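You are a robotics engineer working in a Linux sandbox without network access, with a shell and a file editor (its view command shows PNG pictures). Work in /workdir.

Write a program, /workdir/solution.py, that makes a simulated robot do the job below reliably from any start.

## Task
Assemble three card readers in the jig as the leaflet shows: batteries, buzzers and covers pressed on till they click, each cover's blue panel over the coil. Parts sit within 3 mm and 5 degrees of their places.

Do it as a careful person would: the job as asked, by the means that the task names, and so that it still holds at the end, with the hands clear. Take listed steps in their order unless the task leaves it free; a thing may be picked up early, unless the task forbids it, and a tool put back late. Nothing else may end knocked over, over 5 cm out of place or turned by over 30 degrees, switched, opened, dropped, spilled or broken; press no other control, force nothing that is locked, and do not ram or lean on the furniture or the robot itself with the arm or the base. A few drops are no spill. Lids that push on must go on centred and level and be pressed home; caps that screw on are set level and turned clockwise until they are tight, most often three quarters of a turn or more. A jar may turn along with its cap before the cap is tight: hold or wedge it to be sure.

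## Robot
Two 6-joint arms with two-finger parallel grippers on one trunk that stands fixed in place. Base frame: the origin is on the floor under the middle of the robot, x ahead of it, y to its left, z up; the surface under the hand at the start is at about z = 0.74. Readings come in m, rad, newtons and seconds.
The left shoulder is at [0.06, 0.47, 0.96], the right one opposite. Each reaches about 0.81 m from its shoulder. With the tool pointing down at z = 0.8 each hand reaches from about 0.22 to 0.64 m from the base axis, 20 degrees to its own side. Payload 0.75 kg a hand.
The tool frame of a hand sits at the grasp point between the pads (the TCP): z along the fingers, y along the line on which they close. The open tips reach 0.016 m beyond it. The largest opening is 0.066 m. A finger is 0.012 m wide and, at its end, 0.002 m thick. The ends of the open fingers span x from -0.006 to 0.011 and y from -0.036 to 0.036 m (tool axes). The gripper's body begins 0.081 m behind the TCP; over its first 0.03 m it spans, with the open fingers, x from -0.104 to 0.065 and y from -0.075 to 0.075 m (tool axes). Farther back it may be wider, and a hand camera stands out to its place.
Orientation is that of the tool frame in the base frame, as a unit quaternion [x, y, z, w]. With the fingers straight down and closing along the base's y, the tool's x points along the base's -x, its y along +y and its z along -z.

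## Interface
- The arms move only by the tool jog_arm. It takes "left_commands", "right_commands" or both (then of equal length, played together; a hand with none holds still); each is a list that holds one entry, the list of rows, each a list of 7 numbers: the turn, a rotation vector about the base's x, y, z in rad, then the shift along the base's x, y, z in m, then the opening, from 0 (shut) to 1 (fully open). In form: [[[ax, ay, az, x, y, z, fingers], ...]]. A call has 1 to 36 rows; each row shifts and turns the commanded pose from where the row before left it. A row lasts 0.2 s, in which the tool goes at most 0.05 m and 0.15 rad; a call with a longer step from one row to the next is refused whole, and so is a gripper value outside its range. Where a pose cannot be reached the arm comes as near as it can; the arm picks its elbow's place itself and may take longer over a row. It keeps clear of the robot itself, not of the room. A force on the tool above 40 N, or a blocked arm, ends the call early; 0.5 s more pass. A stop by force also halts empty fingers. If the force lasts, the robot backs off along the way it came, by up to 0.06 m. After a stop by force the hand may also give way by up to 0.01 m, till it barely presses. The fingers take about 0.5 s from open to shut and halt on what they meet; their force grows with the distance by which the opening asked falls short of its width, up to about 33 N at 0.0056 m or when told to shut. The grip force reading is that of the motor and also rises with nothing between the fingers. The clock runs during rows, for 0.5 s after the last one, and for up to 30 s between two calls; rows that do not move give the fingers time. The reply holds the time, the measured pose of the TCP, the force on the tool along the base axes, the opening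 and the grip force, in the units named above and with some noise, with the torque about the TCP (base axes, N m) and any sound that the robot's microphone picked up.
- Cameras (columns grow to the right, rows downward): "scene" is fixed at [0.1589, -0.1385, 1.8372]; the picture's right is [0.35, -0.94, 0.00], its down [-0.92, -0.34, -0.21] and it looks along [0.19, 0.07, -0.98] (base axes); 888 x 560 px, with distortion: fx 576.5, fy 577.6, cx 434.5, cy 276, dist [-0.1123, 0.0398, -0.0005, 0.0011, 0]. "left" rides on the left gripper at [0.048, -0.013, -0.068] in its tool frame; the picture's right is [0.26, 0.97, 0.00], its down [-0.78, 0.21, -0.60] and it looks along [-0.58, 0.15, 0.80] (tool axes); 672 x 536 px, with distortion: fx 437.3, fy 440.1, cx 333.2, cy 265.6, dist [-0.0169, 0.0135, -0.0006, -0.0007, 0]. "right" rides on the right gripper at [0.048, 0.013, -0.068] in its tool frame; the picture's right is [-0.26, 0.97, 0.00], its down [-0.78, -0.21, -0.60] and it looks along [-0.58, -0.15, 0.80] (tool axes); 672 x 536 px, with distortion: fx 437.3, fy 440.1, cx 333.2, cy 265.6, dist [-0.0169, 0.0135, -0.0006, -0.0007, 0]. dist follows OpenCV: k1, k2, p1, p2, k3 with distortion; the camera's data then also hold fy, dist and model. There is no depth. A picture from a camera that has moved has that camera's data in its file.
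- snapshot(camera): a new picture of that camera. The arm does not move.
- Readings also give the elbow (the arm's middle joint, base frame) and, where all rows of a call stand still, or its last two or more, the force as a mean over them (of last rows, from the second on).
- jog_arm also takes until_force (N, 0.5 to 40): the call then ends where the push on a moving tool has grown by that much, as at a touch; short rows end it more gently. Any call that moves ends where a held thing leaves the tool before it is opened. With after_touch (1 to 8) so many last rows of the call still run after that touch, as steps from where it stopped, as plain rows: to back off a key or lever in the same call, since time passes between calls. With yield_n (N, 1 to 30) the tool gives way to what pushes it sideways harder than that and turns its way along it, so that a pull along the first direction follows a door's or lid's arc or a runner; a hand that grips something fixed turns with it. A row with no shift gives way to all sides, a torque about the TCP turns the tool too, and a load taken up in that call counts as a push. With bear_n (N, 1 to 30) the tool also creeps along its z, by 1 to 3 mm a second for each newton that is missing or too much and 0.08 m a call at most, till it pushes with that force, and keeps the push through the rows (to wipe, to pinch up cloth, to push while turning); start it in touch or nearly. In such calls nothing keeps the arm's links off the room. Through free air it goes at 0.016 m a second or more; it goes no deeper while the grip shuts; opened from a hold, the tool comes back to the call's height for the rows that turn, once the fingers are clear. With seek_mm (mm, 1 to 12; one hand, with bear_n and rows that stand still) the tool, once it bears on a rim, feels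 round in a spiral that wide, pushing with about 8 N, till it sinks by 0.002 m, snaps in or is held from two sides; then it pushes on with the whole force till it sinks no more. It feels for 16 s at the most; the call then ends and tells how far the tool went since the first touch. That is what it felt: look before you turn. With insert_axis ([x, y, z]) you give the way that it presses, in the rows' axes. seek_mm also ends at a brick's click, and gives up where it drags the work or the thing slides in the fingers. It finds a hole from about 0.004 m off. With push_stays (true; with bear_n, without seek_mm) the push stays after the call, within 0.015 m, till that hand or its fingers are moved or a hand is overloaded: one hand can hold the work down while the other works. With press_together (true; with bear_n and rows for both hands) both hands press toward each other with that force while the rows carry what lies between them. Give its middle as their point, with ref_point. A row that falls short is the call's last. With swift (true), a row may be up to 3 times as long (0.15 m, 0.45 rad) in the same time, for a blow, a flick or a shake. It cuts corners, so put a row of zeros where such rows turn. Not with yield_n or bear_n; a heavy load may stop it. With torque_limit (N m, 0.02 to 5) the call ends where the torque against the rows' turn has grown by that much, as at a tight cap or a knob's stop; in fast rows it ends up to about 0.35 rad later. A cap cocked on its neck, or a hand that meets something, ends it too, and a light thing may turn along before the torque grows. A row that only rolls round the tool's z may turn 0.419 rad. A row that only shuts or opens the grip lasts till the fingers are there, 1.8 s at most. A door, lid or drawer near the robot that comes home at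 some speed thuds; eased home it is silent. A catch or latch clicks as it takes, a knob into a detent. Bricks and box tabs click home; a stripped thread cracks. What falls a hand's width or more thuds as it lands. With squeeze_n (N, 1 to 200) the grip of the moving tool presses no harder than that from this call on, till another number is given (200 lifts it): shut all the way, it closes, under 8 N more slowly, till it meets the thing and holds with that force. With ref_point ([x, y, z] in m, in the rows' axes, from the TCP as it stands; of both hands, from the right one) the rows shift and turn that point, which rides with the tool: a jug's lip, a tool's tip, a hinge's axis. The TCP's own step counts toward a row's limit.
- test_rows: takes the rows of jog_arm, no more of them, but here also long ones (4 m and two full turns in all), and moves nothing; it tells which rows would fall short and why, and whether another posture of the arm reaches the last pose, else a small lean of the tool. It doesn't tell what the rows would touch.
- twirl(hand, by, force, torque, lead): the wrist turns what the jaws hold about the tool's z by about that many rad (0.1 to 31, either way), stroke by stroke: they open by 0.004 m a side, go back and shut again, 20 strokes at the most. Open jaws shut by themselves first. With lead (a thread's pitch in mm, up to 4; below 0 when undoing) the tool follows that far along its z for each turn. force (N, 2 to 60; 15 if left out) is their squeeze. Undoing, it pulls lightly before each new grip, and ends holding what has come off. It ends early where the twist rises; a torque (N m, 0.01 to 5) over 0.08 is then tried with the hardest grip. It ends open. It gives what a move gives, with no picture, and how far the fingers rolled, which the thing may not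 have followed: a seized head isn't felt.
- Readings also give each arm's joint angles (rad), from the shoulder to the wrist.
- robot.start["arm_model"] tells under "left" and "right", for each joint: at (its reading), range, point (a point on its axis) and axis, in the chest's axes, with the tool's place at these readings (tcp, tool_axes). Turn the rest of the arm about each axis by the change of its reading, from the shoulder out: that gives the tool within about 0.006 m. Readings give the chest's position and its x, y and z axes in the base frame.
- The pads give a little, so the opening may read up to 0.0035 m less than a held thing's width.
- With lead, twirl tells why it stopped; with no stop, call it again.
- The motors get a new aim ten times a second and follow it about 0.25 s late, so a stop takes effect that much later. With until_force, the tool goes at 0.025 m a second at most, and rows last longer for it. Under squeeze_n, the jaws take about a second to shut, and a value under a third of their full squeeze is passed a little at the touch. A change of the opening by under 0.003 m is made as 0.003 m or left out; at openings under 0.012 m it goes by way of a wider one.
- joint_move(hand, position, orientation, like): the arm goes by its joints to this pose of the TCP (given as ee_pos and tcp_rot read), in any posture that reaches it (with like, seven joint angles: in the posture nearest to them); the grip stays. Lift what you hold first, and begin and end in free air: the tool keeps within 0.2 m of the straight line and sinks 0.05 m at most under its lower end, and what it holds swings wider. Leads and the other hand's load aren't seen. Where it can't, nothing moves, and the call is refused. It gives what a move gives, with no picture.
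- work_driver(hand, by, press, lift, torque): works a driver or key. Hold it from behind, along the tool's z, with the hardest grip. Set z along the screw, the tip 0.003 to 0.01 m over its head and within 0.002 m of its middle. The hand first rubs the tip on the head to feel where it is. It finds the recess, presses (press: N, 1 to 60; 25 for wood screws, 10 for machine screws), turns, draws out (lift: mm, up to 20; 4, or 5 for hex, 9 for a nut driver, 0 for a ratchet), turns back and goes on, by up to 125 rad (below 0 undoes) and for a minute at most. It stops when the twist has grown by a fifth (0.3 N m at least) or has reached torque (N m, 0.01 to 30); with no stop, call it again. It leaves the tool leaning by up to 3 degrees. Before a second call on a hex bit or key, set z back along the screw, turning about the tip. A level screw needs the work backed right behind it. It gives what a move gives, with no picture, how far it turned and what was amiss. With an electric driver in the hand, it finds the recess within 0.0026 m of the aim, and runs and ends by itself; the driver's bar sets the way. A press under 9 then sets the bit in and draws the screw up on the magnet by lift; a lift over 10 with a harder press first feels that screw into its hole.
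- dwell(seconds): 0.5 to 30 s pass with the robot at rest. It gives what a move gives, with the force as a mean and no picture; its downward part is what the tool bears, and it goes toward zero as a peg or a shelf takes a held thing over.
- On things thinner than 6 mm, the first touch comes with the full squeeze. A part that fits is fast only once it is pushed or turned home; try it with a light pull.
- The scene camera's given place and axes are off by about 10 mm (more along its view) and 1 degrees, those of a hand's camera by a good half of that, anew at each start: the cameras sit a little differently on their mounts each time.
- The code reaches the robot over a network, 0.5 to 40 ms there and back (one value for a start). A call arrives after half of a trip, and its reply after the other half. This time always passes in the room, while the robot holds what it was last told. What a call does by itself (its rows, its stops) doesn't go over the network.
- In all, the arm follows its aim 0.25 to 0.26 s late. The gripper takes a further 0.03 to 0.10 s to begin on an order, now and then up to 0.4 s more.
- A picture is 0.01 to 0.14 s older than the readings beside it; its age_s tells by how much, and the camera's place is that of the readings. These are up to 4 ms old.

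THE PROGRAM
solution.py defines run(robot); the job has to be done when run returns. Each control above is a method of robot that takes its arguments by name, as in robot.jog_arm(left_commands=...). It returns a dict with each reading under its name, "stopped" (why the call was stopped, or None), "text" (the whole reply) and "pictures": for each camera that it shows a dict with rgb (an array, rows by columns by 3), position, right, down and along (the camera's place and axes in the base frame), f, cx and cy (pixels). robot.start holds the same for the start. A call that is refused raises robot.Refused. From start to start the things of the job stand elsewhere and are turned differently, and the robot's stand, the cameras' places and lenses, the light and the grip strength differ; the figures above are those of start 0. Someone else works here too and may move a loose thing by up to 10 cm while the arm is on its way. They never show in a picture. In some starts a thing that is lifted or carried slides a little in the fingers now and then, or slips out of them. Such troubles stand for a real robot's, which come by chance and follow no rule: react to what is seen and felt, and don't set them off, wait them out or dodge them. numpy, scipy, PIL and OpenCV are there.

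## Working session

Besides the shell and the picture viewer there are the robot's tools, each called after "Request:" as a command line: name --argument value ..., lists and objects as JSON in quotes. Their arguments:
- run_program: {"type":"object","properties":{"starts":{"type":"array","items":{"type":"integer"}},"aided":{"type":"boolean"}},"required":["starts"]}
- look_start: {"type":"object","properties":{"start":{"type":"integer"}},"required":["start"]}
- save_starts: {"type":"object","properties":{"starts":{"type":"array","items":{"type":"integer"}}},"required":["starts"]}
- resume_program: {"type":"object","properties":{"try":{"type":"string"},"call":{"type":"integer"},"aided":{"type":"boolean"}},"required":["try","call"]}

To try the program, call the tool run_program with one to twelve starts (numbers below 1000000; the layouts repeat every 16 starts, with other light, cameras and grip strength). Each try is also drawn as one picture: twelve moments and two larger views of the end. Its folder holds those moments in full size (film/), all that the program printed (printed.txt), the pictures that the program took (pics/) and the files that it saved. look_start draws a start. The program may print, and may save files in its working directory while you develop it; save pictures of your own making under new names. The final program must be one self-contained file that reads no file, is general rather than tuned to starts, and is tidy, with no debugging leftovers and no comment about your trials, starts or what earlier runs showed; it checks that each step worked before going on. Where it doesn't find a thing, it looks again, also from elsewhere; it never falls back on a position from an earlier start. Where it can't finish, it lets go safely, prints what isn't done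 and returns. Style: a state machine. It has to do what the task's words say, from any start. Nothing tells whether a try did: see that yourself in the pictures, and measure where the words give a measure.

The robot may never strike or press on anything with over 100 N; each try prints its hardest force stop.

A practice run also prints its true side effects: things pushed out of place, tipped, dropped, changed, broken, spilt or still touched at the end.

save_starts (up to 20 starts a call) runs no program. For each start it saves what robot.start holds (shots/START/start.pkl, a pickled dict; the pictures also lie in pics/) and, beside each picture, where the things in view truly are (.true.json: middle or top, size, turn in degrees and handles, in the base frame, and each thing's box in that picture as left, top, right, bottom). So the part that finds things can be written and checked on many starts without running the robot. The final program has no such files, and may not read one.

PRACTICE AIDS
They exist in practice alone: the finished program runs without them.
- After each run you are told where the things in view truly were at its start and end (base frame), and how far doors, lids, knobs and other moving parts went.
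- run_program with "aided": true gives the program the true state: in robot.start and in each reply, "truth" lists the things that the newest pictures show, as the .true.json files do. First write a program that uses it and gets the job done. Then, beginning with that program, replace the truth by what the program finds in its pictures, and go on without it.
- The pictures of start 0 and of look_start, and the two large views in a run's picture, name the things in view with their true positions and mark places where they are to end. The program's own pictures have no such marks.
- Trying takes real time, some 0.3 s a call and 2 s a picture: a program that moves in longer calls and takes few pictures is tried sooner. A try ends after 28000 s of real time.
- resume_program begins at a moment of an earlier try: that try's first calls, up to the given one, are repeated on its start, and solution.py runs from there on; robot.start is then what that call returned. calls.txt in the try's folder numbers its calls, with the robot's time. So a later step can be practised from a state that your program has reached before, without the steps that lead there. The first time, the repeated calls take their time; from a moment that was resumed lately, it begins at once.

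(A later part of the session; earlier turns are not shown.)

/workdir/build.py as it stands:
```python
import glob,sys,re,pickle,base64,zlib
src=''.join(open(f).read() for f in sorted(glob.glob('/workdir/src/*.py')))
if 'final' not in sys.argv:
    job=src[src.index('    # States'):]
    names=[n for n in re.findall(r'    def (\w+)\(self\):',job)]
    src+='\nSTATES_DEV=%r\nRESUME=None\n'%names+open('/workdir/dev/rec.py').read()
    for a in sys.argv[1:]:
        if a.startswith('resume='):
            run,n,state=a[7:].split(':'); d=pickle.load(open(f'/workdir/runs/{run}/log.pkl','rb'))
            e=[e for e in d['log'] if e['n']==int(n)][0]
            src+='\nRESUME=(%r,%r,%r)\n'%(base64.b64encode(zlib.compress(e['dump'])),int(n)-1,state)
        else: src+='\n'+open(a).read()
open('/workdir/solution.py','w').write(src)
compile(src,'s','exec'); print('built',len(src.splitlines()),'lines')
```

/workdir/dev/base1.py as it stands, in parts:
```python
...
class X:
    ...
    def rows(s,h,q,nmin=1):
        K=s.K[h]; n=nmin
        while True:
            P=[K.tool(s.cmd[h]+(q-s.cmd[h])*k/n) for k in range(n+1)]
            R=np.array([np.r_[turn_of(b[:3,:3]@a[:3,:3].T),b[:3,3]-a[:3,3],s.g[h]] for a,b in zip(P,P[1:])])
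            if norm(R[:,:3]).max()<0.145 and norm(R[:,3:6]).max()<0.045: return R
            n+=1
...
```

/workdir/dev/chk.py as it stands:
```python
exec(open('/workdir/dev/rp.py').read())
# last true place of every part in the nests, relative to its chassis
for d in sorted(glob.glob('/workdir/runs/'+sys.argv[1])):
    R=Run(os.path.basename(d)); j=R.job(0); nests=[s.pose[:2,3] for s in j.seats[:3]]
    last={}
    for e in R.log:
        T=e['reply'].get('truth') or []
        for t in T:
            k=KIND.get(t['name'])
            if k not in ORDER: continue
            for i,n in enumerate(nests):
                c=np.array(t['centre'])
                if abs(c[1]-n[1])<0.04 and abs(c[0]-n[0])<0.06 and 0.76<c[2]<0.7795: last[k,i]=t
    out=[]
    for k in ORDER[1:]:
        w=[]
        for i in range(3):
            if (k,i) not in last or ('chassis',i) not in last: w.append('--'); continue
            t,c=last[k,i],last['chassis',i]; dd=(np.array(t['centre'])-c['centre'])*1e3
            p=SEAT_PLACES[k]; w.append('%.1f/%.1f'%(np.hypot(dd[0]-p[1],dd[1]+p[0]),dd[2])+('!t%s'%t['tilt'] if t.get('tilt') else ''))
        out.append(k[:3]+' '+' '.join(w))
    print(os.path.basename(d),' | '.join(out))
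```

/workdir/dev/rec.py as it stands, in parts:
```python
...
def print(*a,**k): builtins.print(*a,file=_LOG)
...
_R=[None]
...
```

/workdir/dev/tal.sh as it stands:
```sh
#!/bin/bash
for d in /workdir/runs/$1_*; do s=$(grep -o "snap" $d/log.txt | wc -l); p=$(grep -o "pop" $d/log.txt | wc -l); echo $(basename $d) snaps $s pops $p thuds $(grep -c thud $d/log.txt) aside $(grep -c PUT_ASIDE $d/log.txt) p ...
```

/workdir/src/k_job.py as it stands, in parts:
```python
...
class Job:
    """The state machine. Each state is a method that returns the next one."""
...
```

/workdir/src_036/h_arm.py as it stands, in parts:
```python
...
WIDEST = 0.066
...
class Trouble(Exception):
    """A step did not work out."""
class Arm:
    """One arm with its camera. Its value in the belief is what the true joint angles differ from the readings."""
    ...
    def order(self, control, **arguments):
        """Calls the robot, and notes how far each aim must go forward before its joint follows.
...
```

```bash
cd /workdir && export OMP_NUM_THREADS=1 OPENBLAS_NUM_THREADS=1; dev/tal.sh 038; python3 dev/chk.py '038*' | grep -v -E "boa ([0-9.]+/8.0 ){3}\| bat ([0-9.]+/8.0 ){3}\| buz ([0-9.]+/7.0 ){3}\| cov ([0-9.]+/11.0 ?){3}"; ./pl 038_start228 | grep -B22 -A22 "^grip: " | cut -c1-200
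```

```text
038_start215 snaps 9 pops 0 thuds 0 aside 0 press 3 search 0 trouble 0
038_start218 snaps 9 pops 0 thuds 0 aside 0 press 3 search 0 trouble 0
038_start219 snaps 9 pops 0 thuds 0 aside 0 press 3 search 0 trouble 0
038_start220 snaps 9 pops 0 thuds 0 aside 0 press 3 search 0 trouble 0
038_start221 snaps 9 pops 0 thuds 0 aside 0 press 3 search 0 trouble 0
038_start222 snaps 9 pops 0 thuds 0 aside 0 press 4 search 1 trouble 0
038_start223 snaps 9 pops 0 thuds 0 aside 0 press 3 search 0 trouble 0
038_start224 snaps 9 pops 0 thuds 0 aside 0 press 3 search 0 trouble 0
038_start225 snaps 9 pops 0 thuds 0 aside 0 press 3 search 0 trouble 0
038_start226 snaps 9 pops 0 thuds 0 aside 0 press 3 search 0 trouble 0
038_start227 snaps 9 pops 0 thuds 0 aside 0 press 3 search 0 trouble 0
038_start228 snaps 9 pops 0 thuds 0 aside 0 press 3 search 0 trouble 1
 line [1.2 -1.5 1.8 0.1 0.1 -0.3]
 lower 1 h0.3 [-0.7 0.6 -0.3 0.3 -0.1 -0.2]
 look #676 r: jig q0.78 s0, chas q0.68 s1, boar q0.83 s0, batt q0.74 s2
 lower 2 h0.3 [-0.8 1.4 -0.3 0.2 -0.3 0.1]
 lower 8 h1.6 [-0.4 0.1 -1.5 0.1 0.2 0.4]
 lean 7 [1.1 -0.3 0.1] [-5.2 -8.4 12.0] b10 [0.0 0.0]
 #688 None ['heard: snap']
 lean 11 [0.9 -0.1 -1.3] [2.8 2.0 14.1] b12 [-0.6 0.4]
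 lean 0 [0.4 0.4 -0.1] [5.6 7.8 -2.6] b-5 [0.0 0.0]
 line [-2.1 -0.2 -4.3 -0.3 0.4 0.1]
[#691 838s] INSPECT 
 look #692 r: chas q0.54 s1, buzz q0.90 s0, jig q0.87 s0, boar q0.83 s0, boar q0.58 s1, batt q0.81 s1
 offset [-0.0 0.2 0.2 -0.1 -0.3 0.1]
[#692 838s] PREVIEW 
 look #694 r: jig q0.81 s2, chas q0.52 s0, chas q0.65 s0, boar q0.96 s2, boar q0.84 s1, batt q0.53 s1, buzz q0.85 s0
[#694 843s] APPROACH right cove(481,-253) pitch -10 -> nest 2 cost 0.1
 look #696 r: cove q1.00 s1
[#696 849s] GRIP 
 lower 6 h-0.6 [-0.1 0.2 0.6 -0.4 0.8 -0.1]
 line [0.0 0.1 -1.5 -0.1 -0.0 -0.3]
 lower 3 h-1.6 [1.2 -0.1 1.6 0.1 -0.3 -0.3]
 lower 3 h14.6 [0.2 -0.2 -14.6 0.2 -0.2 0.0]
grip: the fingers do not get down beside the cover
[#712 862s] RECOVER 
 open 69.9 -> 65.9
 unseen #716 cove(481,-253)
 forget cove(481,-253)
 look #716 r: leaf q0.98 s2, jig q0.57 s0
 new cove(510,-313) cove q0.94 s1 z0 t0 
[#716 865s] PREVIEW 
 look #718 r: jig q0.84 s0, chas q0.54 s0, chas q0.67 s0, boar q0.96 s1, boar q0.80 s1, batt q0.54 s1, buzz q0.82 s0
[#718 873s] APPROACH right cove(605,-417) pitch -10 -> nest 2 cost 0.1
 look #721 r: cove q1.00 s1
[#721 883s] GRIP 
 line [0.2 0.2 4.2 0.0 -0.4 -0.2]
 lower 1 h0.5 [-0.3 0.1 -0.5 0.0 -0.4 -0.2]
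 lower 6 h0.7 [1.0 -0.2 -0.7 0.1 -0.2 -0.1]
 open 0.0 -> 52.9
 line [-0.9 -0.7 -2.3 -0.1 -0.0 -0.1]
 held #735 q0.99 n376 s0 [0.1 -0.0 -0.1 0.1 0.0 -0.1]
 look #735 r: cove q0.99 s0
[#735 894s] BRING 
[#737 904s] INSERT 
 look #738 r: jig q0.77 s0, chas q0.65 s0, boar q0.77 s1
 line [1.6 0.4 3.8 0.1 -0.3 -0.3]
```

```bash
cd /workdir && cat dev/sab.py; ls runs | sed 's/_start.*//' | uniq -c | tr '\n' ' '; grep -l -i "sabot" runs/*/log.txt | sed 's/_start.*//' | uniq -c; echo; for d in runs/0{23,24,25,26,28,35,36,38}_*; do if grep -q "left the" $d/log.txt; then echo $(basename $d) $(grep -E "^[a-z_]+: .*left the" $d/log.txt | cut -c1-12 | tr '\n' ' ') $(grep -A3 -E "^[a-z_]+: .*left the" $d/log.txt | grep forget | head -1) $(tail -2 $d/log.txt | head -1 | cut -c1-40); fi; done
```

```text
# ======== dev: drops a part now and then while it is brought (test of the recovery)
_SAB=dict(rng=None,kinds=[],count=0)
_jog=Arm.jog
def _sabjog(self,rows,rest=0):
    R=_R[0]
    if _SAB['rng'] is None: _SAB['rng']=np.random.default_rng(int(abs(R.start['left_ee_pos'][0]*1e4)+R.start['pictures']['left']['rgb'].sum())%100000)
    g=_SAB['rng']
    if 'plan' not in _SAB: _SAB['plan']=[k for k,p in zip(ORDER,(0.3,0.4,0.8,0.8,0.7)) if g.random()<p]; print('PLAN',_SAB['plan'])
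    if R._state=='bring' and self.held and len(rows)>3 and self.held.kind in _SAB['plan'] and self.held.kind not in _SAB['kinds'] and g.random()<0.55:
        _SAB['count']+=1; _SAB['kinds'].append(self.held.kind)
        k=int(min(len(rows)-1,len(rows)*(0.35+0.75*g.random()))); k0=max(0,k-33)
        if k0: _jog(self,rows[:k0])
        wide=min(1.0,(self.width+0.008)/WIDEST)
        cmd=[[*map(float,r),0.0] for r in rows[k0:k]]+[[*map(float,r),wide] for r in (rows+[np.zeros(6)]*2)[k:k+2]]
        self.order(self.robot.jog_arm,**{f'{self.name}_commands':[cmd]}); _jog(self,[],3); self.in_step=False
        raise Trouble('SABOTAGE %s row %d/%d'%(self.held.kind,k,len(rows)))
    _jog(self,rows,rest)
Arm.jog=_sabjog
      1 002       1 003       1 004       3 005       2 006       2 007       1 008       4 009       1 010       2 011       4 012       1 013       4 014       8 015       1 016       1 017       1 018       8 019      12 020      12 021      12 022      12 023      12 024      12 025      12 026       1 027      12 028       1 029       1 030       1 031       1 032       1 033       1 034      12 035      12 036      12 037      12 038      12 runs/021
     12 runs/022

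023_start129 bring: the l bring: the l forget chas(519,235) All three card readers are assembled.
024_start138 insert: the forget boar(481,13) Not done: the board of reader 2, the bat
026_start159 bring: the l forget boar(349,35) All three card readers are assembled.
026_start164 grip: the le forget chas(684,466) All three card readers are assembled.
028_start171 bring: the r forget chas(556,-54) All three card readers are assembled.
028_start180 bring: the l forget boar(395,69) All three card readers are assembled.
028_start181 bring: the l forget boar(347,5) Not done: the buzzer of reader 1, the co
035_start185 bring: the l forget boar(363,134) All three card readers are assembled.
035_start188 bring: the r forget boar(322,-96) All three card readers are assembled.
036_start203 insert: the forget boar(577,-142) All three card readers are assembled.
```

```bash
cd /workdir && ./pl 024_start138 | grep -v -E '^ (line|lower|lean|open)' | grep -A45 -m1 -E "^insert: " | cut -c1-160; cat dev/rec.py | head -100
```

```text
insert: the left arm was stopped: stopped in row 5 (left hand): the held thing left the tool; the commanded pose is now the measured one
[#324 397s] RECOVER 
 forget boar(481,13)
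 unseen #329 chas(460,9)
 look #329 l: leaf q0.99 s3, jig q0.92 s4, boar q0.83 s0
[#329 402s] APPROACH left boar(316,325) pitch -10 -> spot [310.0 -80.0] cost 6.1
 look #331 l: boar q0.98 s1
[#331 410s] GRIP 
 held #348 q0.81 n527 s0 [0.1 0.2 -0.1 0.1 -0.5 -0.1]
 look #348 l: boar q0.81 s0
[#348 425s] BRING 
[#349 430s] SET_DOWN 
 look #350 l: batt q0.92 s0
 new buzz(234,-57) buzz q0.75 s1 z0 t2 FALLEN
 look #359 l: boar q0.97 s0, batt q0.92 s0, buzz q0.71 s0
[#359 438s] APPROACH right boar(310,-79) pitch 5 -> nest 2 cost 0.0
 look #362 r: boar q0.86 s2, batt q0.91 s0, buzz q0.71 s0
[#362 446s] GRIP 
 held #377 q0.74 n518 s0 [-0.0 0.3 0.0 0.0 -0.4 0.0]
 look #377 r: boar q0.74 s0, batt q0.88 s1, buzz q0.64 s0
[#377 459s] BRING 
[#378 463s] INSERT 
 look #379 r: jig q0.95 s2, buzz q0.97 s0
 look #383 r: jig q0.80 s1, buzz q0.91 s0
[#393 474s] INSPECT 
 look #394 r: chas q0.73 s0, boar q0.83 s0, jig q0.84 s1, buzz q0.89 s0
 offset [-0.6 0.4 0.6 -0.2 -1.1 -0.1]
[#394 474s] SEARCH 
 look #396 r: leaf q0.80 s2, jig q0.81 s1, chas q0.75 s1, chas q0.61 s1, chas q0.70 s0, boar q0.88 s0, boar q0.89 s0, batt q1.00 s0, batt q1.00 s0, buzz q0.97 s
[#396 478s] SEARCH 
 look #398 r: leaf q0.85 s1, jig q0.82 s1, chas q0.80 s1, chas q0.76 s0, chas q0.79 s0, boar q0.93 s0, boar q0.90 s1, batt q0.86 s0, buzz q0.97 s0
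[#398 482s] SEARCH 
 look #400 r: cove q0.99 s1, cove q1.00 s0
[#400 489s] SEARCH 
 look #402 r: leaf q1.00 s1, jig q0.90 s6, chas q0.72 s2, chas q0.73 s1, boar q0.90 s0, cove q1.00 s0, cove q1.00 s0, buzz q0.97 s0
[#402 492s] SEARCH 
 look #404 r: leaf q0.99 s3, jig q0.77 s1, chas q0.74 s0, chas q0.56 s0, chas q0.77 s0, boar q0.91 s0, boar q0.94 s0, batt q1.00 s0, batt q1.00 s0, buzz q0.97 s
[#404 498s] SEARCH 
 look #406 r: cove q1.00 s0, buzz q0.90 s0
[#406 503s] SEARCH 
 look #409 l: leaf q1.00 s2, jig q0.80 s1, boar q0.82 s0
[#409 509s] SEARCH 
 look #411 l: 
[#411 512s] SEARCH 
 unseen #413 buzz(233,-57)
 look #413 l: leaf q1.00 s1, jig q0.79 s0, chas q0.56 s0, chas q0.71 s0, boar q0.86 s0, batt q0.91 s0, batt q1.00 s0


# ======== dev recorder (not part of the final file)
import pickle, io, time, traceback, builtins
_G=globals()
_LOG=io.StringIO()
def print(*a,**k): builtins.print(*a,file=_LOG)
np.set_printoptions(precision=1,suppress=True,linewidth=220,floatmode='fixed')
def mmdeg(e): return np.asarray(e)*([1e3]*3+[1/DEG]*3)
class _P(pickle.Pickler):
    def persistent_id(s,o):
        if isinstance(o,type) and _G.get(o.__name__) is o and o.__name__ not in ('Rotation',): return ('cls',o.__name__)
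        if isinstance(o,Shape):
            for k,v in SHAPES.items():
                if v is o: return ('shape',k)
        if isinstance(o,Rec): return ('robot',0)
        if isinstance(o,Planner): return ('planner',0)
        if isinstance(o,np.ndarray) and o.ndim==3 and o.shape[2]==2 and o.size>20000: return ('cells',0)
        if isinstance(o,tuple) and len(o)==2 and isinstance(o[0],np.ndarray) and o[0].dtype==bool: return ('planner',0)
        if isinstance(o,np.ndarray) and o.ndim==2 and o.size>20000 and o.dtype==float and o.shape[0]!=o.shape[1]: return ('unseen',0)
def _dump(o):
    b=io.BytesIO(); _P(b).dump(o); return b.getvalue()
class Rec:
    def __init__(s,r): s._r=r; s.start=r.start; s._log=[]; s._n=0; s._t=0; s._job=None; s._truth=None; s._state=''
    def __getattr__(s,name):
        f=getattr(s._r,name)
        if name=='Refused' or not callable(f): return f
        def call(**k):
            dump=_dump(s._job) if name=='snapshot' else None
            rep=f(**k); s._n+=1; s._t=rep.get('t',s._t); s._truth=rep.get('truth',s._truth)
            r={a:b for a,b in rep.items() if a not in('pictures','arm_model')}
            r['pictures']={c:{a:b for a,b in p.items() if a!='rgb'} for c,p in (rep.get('pictures') or {}).items()}
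            s._log.append(dict(n=s._n,kind=name,args=k,reply=r,dump=dump,state=s._state))
            odd=[l for l in rep['text'].splitlines() if not l.startswith(('t:','left_','right_','chest','truth','taken')) and 'joints allow' not in l and not l.startswith('stops so far')]
            if odd or rep.get('stopped'): print('    #%d'%s._n,rep.get('stopped'),odd)
            return rep
        return call
_R=[None]
def _wrap(cls,name,after=None,before=None):
    f=getattr(cls,name)
    def g(self,*a,**k):
        c=before(self,*a,**k) if before else None
        r=f(self,*a,**k)
        if after: after(self,r,c,*a,**k)
        return r
    g.__name__=name; setattr(cls,name,g)
def _nm(t): return '%s(%.0f,%.0f)'%(t.kind[:4],*(t.pose[:2,3]*1e3))
def _st(name):
    def b(self):
        R=_R[0]; R._state=name; m=self.move; x=''
        if name=='approach': x='%s %s pitch %.0f -> %s cost %.1f'%(m.arm.name,_nm(m.part),np.degrees(np.arcsin(-m.grasp.held[2,0])),('nest %d'%m.seat.nest) if m.seat else 'spot %s'%(m.spot[:2,3]*1e3),m.cost)+(' turn %.0f rest %.0f'%(tilt_of(m.turn)/DEG,tilt_of(m.rest)/DEG) if tilt_of(m.turn)+tilt_of(m.rest)>0.1 else '')
        if name!='choose': print('[#%d %.0fs cpu%.0f] %s %s'%(R._n,R._t,time.process_time(),name.upper(),x),flush=True)
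    _wrap(Job,name,before=b)
for _n in STATES_DEV:
    if hasattr(Job,_n): _st(_n)
_wrap(Arm,'lower',before=lambda s,*a,**k:_R[0]._n,after=lambda s,r,c,g,p,*a,**k:print('    lower %d h%.1f'%(_R[0]._n-c,r*1e3),mmdeg(s.error(g,p))))
_wrap(Arm,'line',after=lambda s,r,c,*a,**k:k.get("rest")==0 or print("    line",mmdeg(s.error(shifted(a[-1],-s.miss),TIP))))
def _lean(s,r,c,j,p,f):
    seat=_R[0]._job.move.seat
    if not seat: return print('    drag',carry(s.pose,p)*1e3,np.array(_R[0]._log[-1]['reply'][s.name+'_force']))
    print('    lean %.0f'%abs(f[2]),(carry(inv(seat.pose)@s.pose,p)*1e3-(0 if s.held else np.array(PRESS_POINTS[seat.kind]))),np.array(_R[0]._log[-1]['reply'][s.name+'_force']),'b%.0f'%s.borne,f[:2]@seat.pose[:2,:2])
_wrap(Arm,'lean',after=_lean)
_wrap(Seat,'takes',after=lambda s,r,c,p:print('    offset',mmdeg(six_of(inv(s.like(p))@p))))
_wrap(Arm,'open',after=lambda s,r,c,w:print('    open %.1f -> %.1f'%(w*1e3,s.width*1e3)) if w==0 or abs(w-s.width)>0.001 else None)
def _acc(s,r,c,t,fit):
    s.__dict__.setdefault('_notes',[]).append('%s q%.2f s%.0f'%(t.kind[:4],fit.quality,fit.surprise))
    if isinstance(t.parent,Arm): print('    held #%d q%.2f n%d s%.0f'%(_R[0]._n,fit.quality,fit.count,fit.surprise),mmdeg(six_of(inv(c)@t.value)))
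_wrap(Sight,'accept',before=lambda s,t,f:t.value.copy(),after=_acc)
_wrap(Sight,'measure',after=lambda s,r,c,t,*a,**k:None if r else print('    unseen #%d'%_R[0]._n,_nm(t)))
_wrap(Sight,'review',after=lambda s,r,c,*a,**k:print('    look #%d %s:'%(_R[0]._n,s.arm.name[0]),', '.join(s.__dict__.get('_notes',[]))))
_wrap(Sight,'examine',before=lambda s,*a:len(s.world.things),after=lambda s,r,c,*a:print('    new',_nm(s.world.things[c]),s._notes[-1],'z%.0f t%.0f'%(1e3*(s.world.things[c].pose[2,3]-TABLE_Z),tilt_of(s.world.things[c].pose)/DEG),'FALLEN' if a[2] is FALLEN else '') if len(s.world.things)>c else None)
_wrap(Sight,'check_top',before=lambda s,t:t.pose[:3,2].copy(),after=lambda s,r,c,t:print('    FLIPPED',_nm(t),'t%.0f'%(tilt_of(t.pose)/DEG)) if c@t.pose[:3,2]<0 else None)
_wrap(World,'forget',before=lambda s,t:print('    forget',_nm(t)))
def run(robot):
    R=_R[0]=Rec(robot)
    try:
        if RESUME:
            import base64,zlib
            cells=np.dstack(np.meshgrid(*(np.arange(a,b,MAP_CELL) for a,b in zip(AREA_LOW,AREA_HIGH))))
            class U(pickle.Unpickler):
                def persistent_load(s,p):
                    k,v=p
                    return {'cls':lambda:_G[v],'shape':lambda:SHAPES[v],'robot':lambda:R,'planner':lambda:None,'cells':lambda:cells,'unseen':lambda:np.full(cells.shape[:2],0.1)}[k]()
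            j=R._job=U(io.BytesIO(zlib.decompress(base64.b64decode(RESUME[0])))).load(); R._n=RESUME[1]
            if '_upgrade' in _G: _upgrade(j)
            j.planner=Planner(j.world); j.take_bearings=getattr(j,RESUME[2])
        else: R._job=Job(R)
        R._job.run()
    except BaseException:
        print(traceback.format_exc())
    print('END t=%.0f calls=%d cpu=%.0f'%(R._t,R._n,time.process_time()))
    text=_LOG.getvalue(); open('log.txt','w').write(text)
    builtins.print('\n'.join([l[:110] for l in text.splitlines() if l[0] not in ' ['][-8:]))
    pickle.dump(dict(log=R._log,start={k:v for k,v in robot.start.items()},end=_dump(R._job)),open('log.pkl','wb'))
```

```bash
cd /workdir && cat > dev/sab2.py <<'EOF'
# ======== dev: drops chassis and boards at random moments; the job ends after the boards
_SAB=dict(rng=None,seen=[],plan=None)
_jog=Arm.jog
def _sabjog(self,rows,rest=0):
    R=_R[0]; S=_SAB
    if S['rng'] is None:
        g=S['rng']=np.random.default_rng(int(abs(R.start['left_ee_pos'][0]*1e4)+R.start['pictures']['left']['rgb'].sum())%100000)
        S['plan']={(k,int(n)):g.choice(['grip','bring','insert'],p=[0.12,0.6,0.28]) for k,c in (('chassis',1),('board',2)) for n in g.permutation(4)[:c]}
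        print('PLAN',S['plan'])
    g=S['rng']
    if self.held:
        mv=R._job.move
        if mv not in S['seen']: S['seen'].append(mv)
        key=(self.held.kind,sum(m.part.kind==self.held.kind for m in S['seen'])-1); st={'set_down':'insert'}.get(R._state,R._state)
        if S['plan'].get(key)==st and len(rows)>1 and self.grip==0:
            del S['plan'][key]
            k=int(min(len(rows)-1,len(rows)*(0.1+0.95*g.random()))); k0=max(0,k-33)
            if k0: _jog(self,rows[:k0])
            wide=min(1.0,(self.width+0.008)/WIDEST)
            cmd=[[*map(float,r),0.0] for r in rows[k0:k]]+[[*map(float,r),wide] for r in (rows+[np.zeros(6)]*2)[k:k+2]]
            self.order(self.robot.jog_arm,**{f'{self.name}_commands':[cmd]}); _jog(self,[],3); self.in_step=False
            raise Trouble('SABOTAGE %s row %d/%d'%(self.held.kind,k,len(rows)))
    _jog(self,rows,rest)
Arm.jog=_sabjog
_init=Job.__init__
def _short(self,robot): _init(self,robot); self.seats=self.seats[:6]
Job.__init__=_short
EOF
python3 build.py dev/sab2.py
```

```text
built 2709 lines
```

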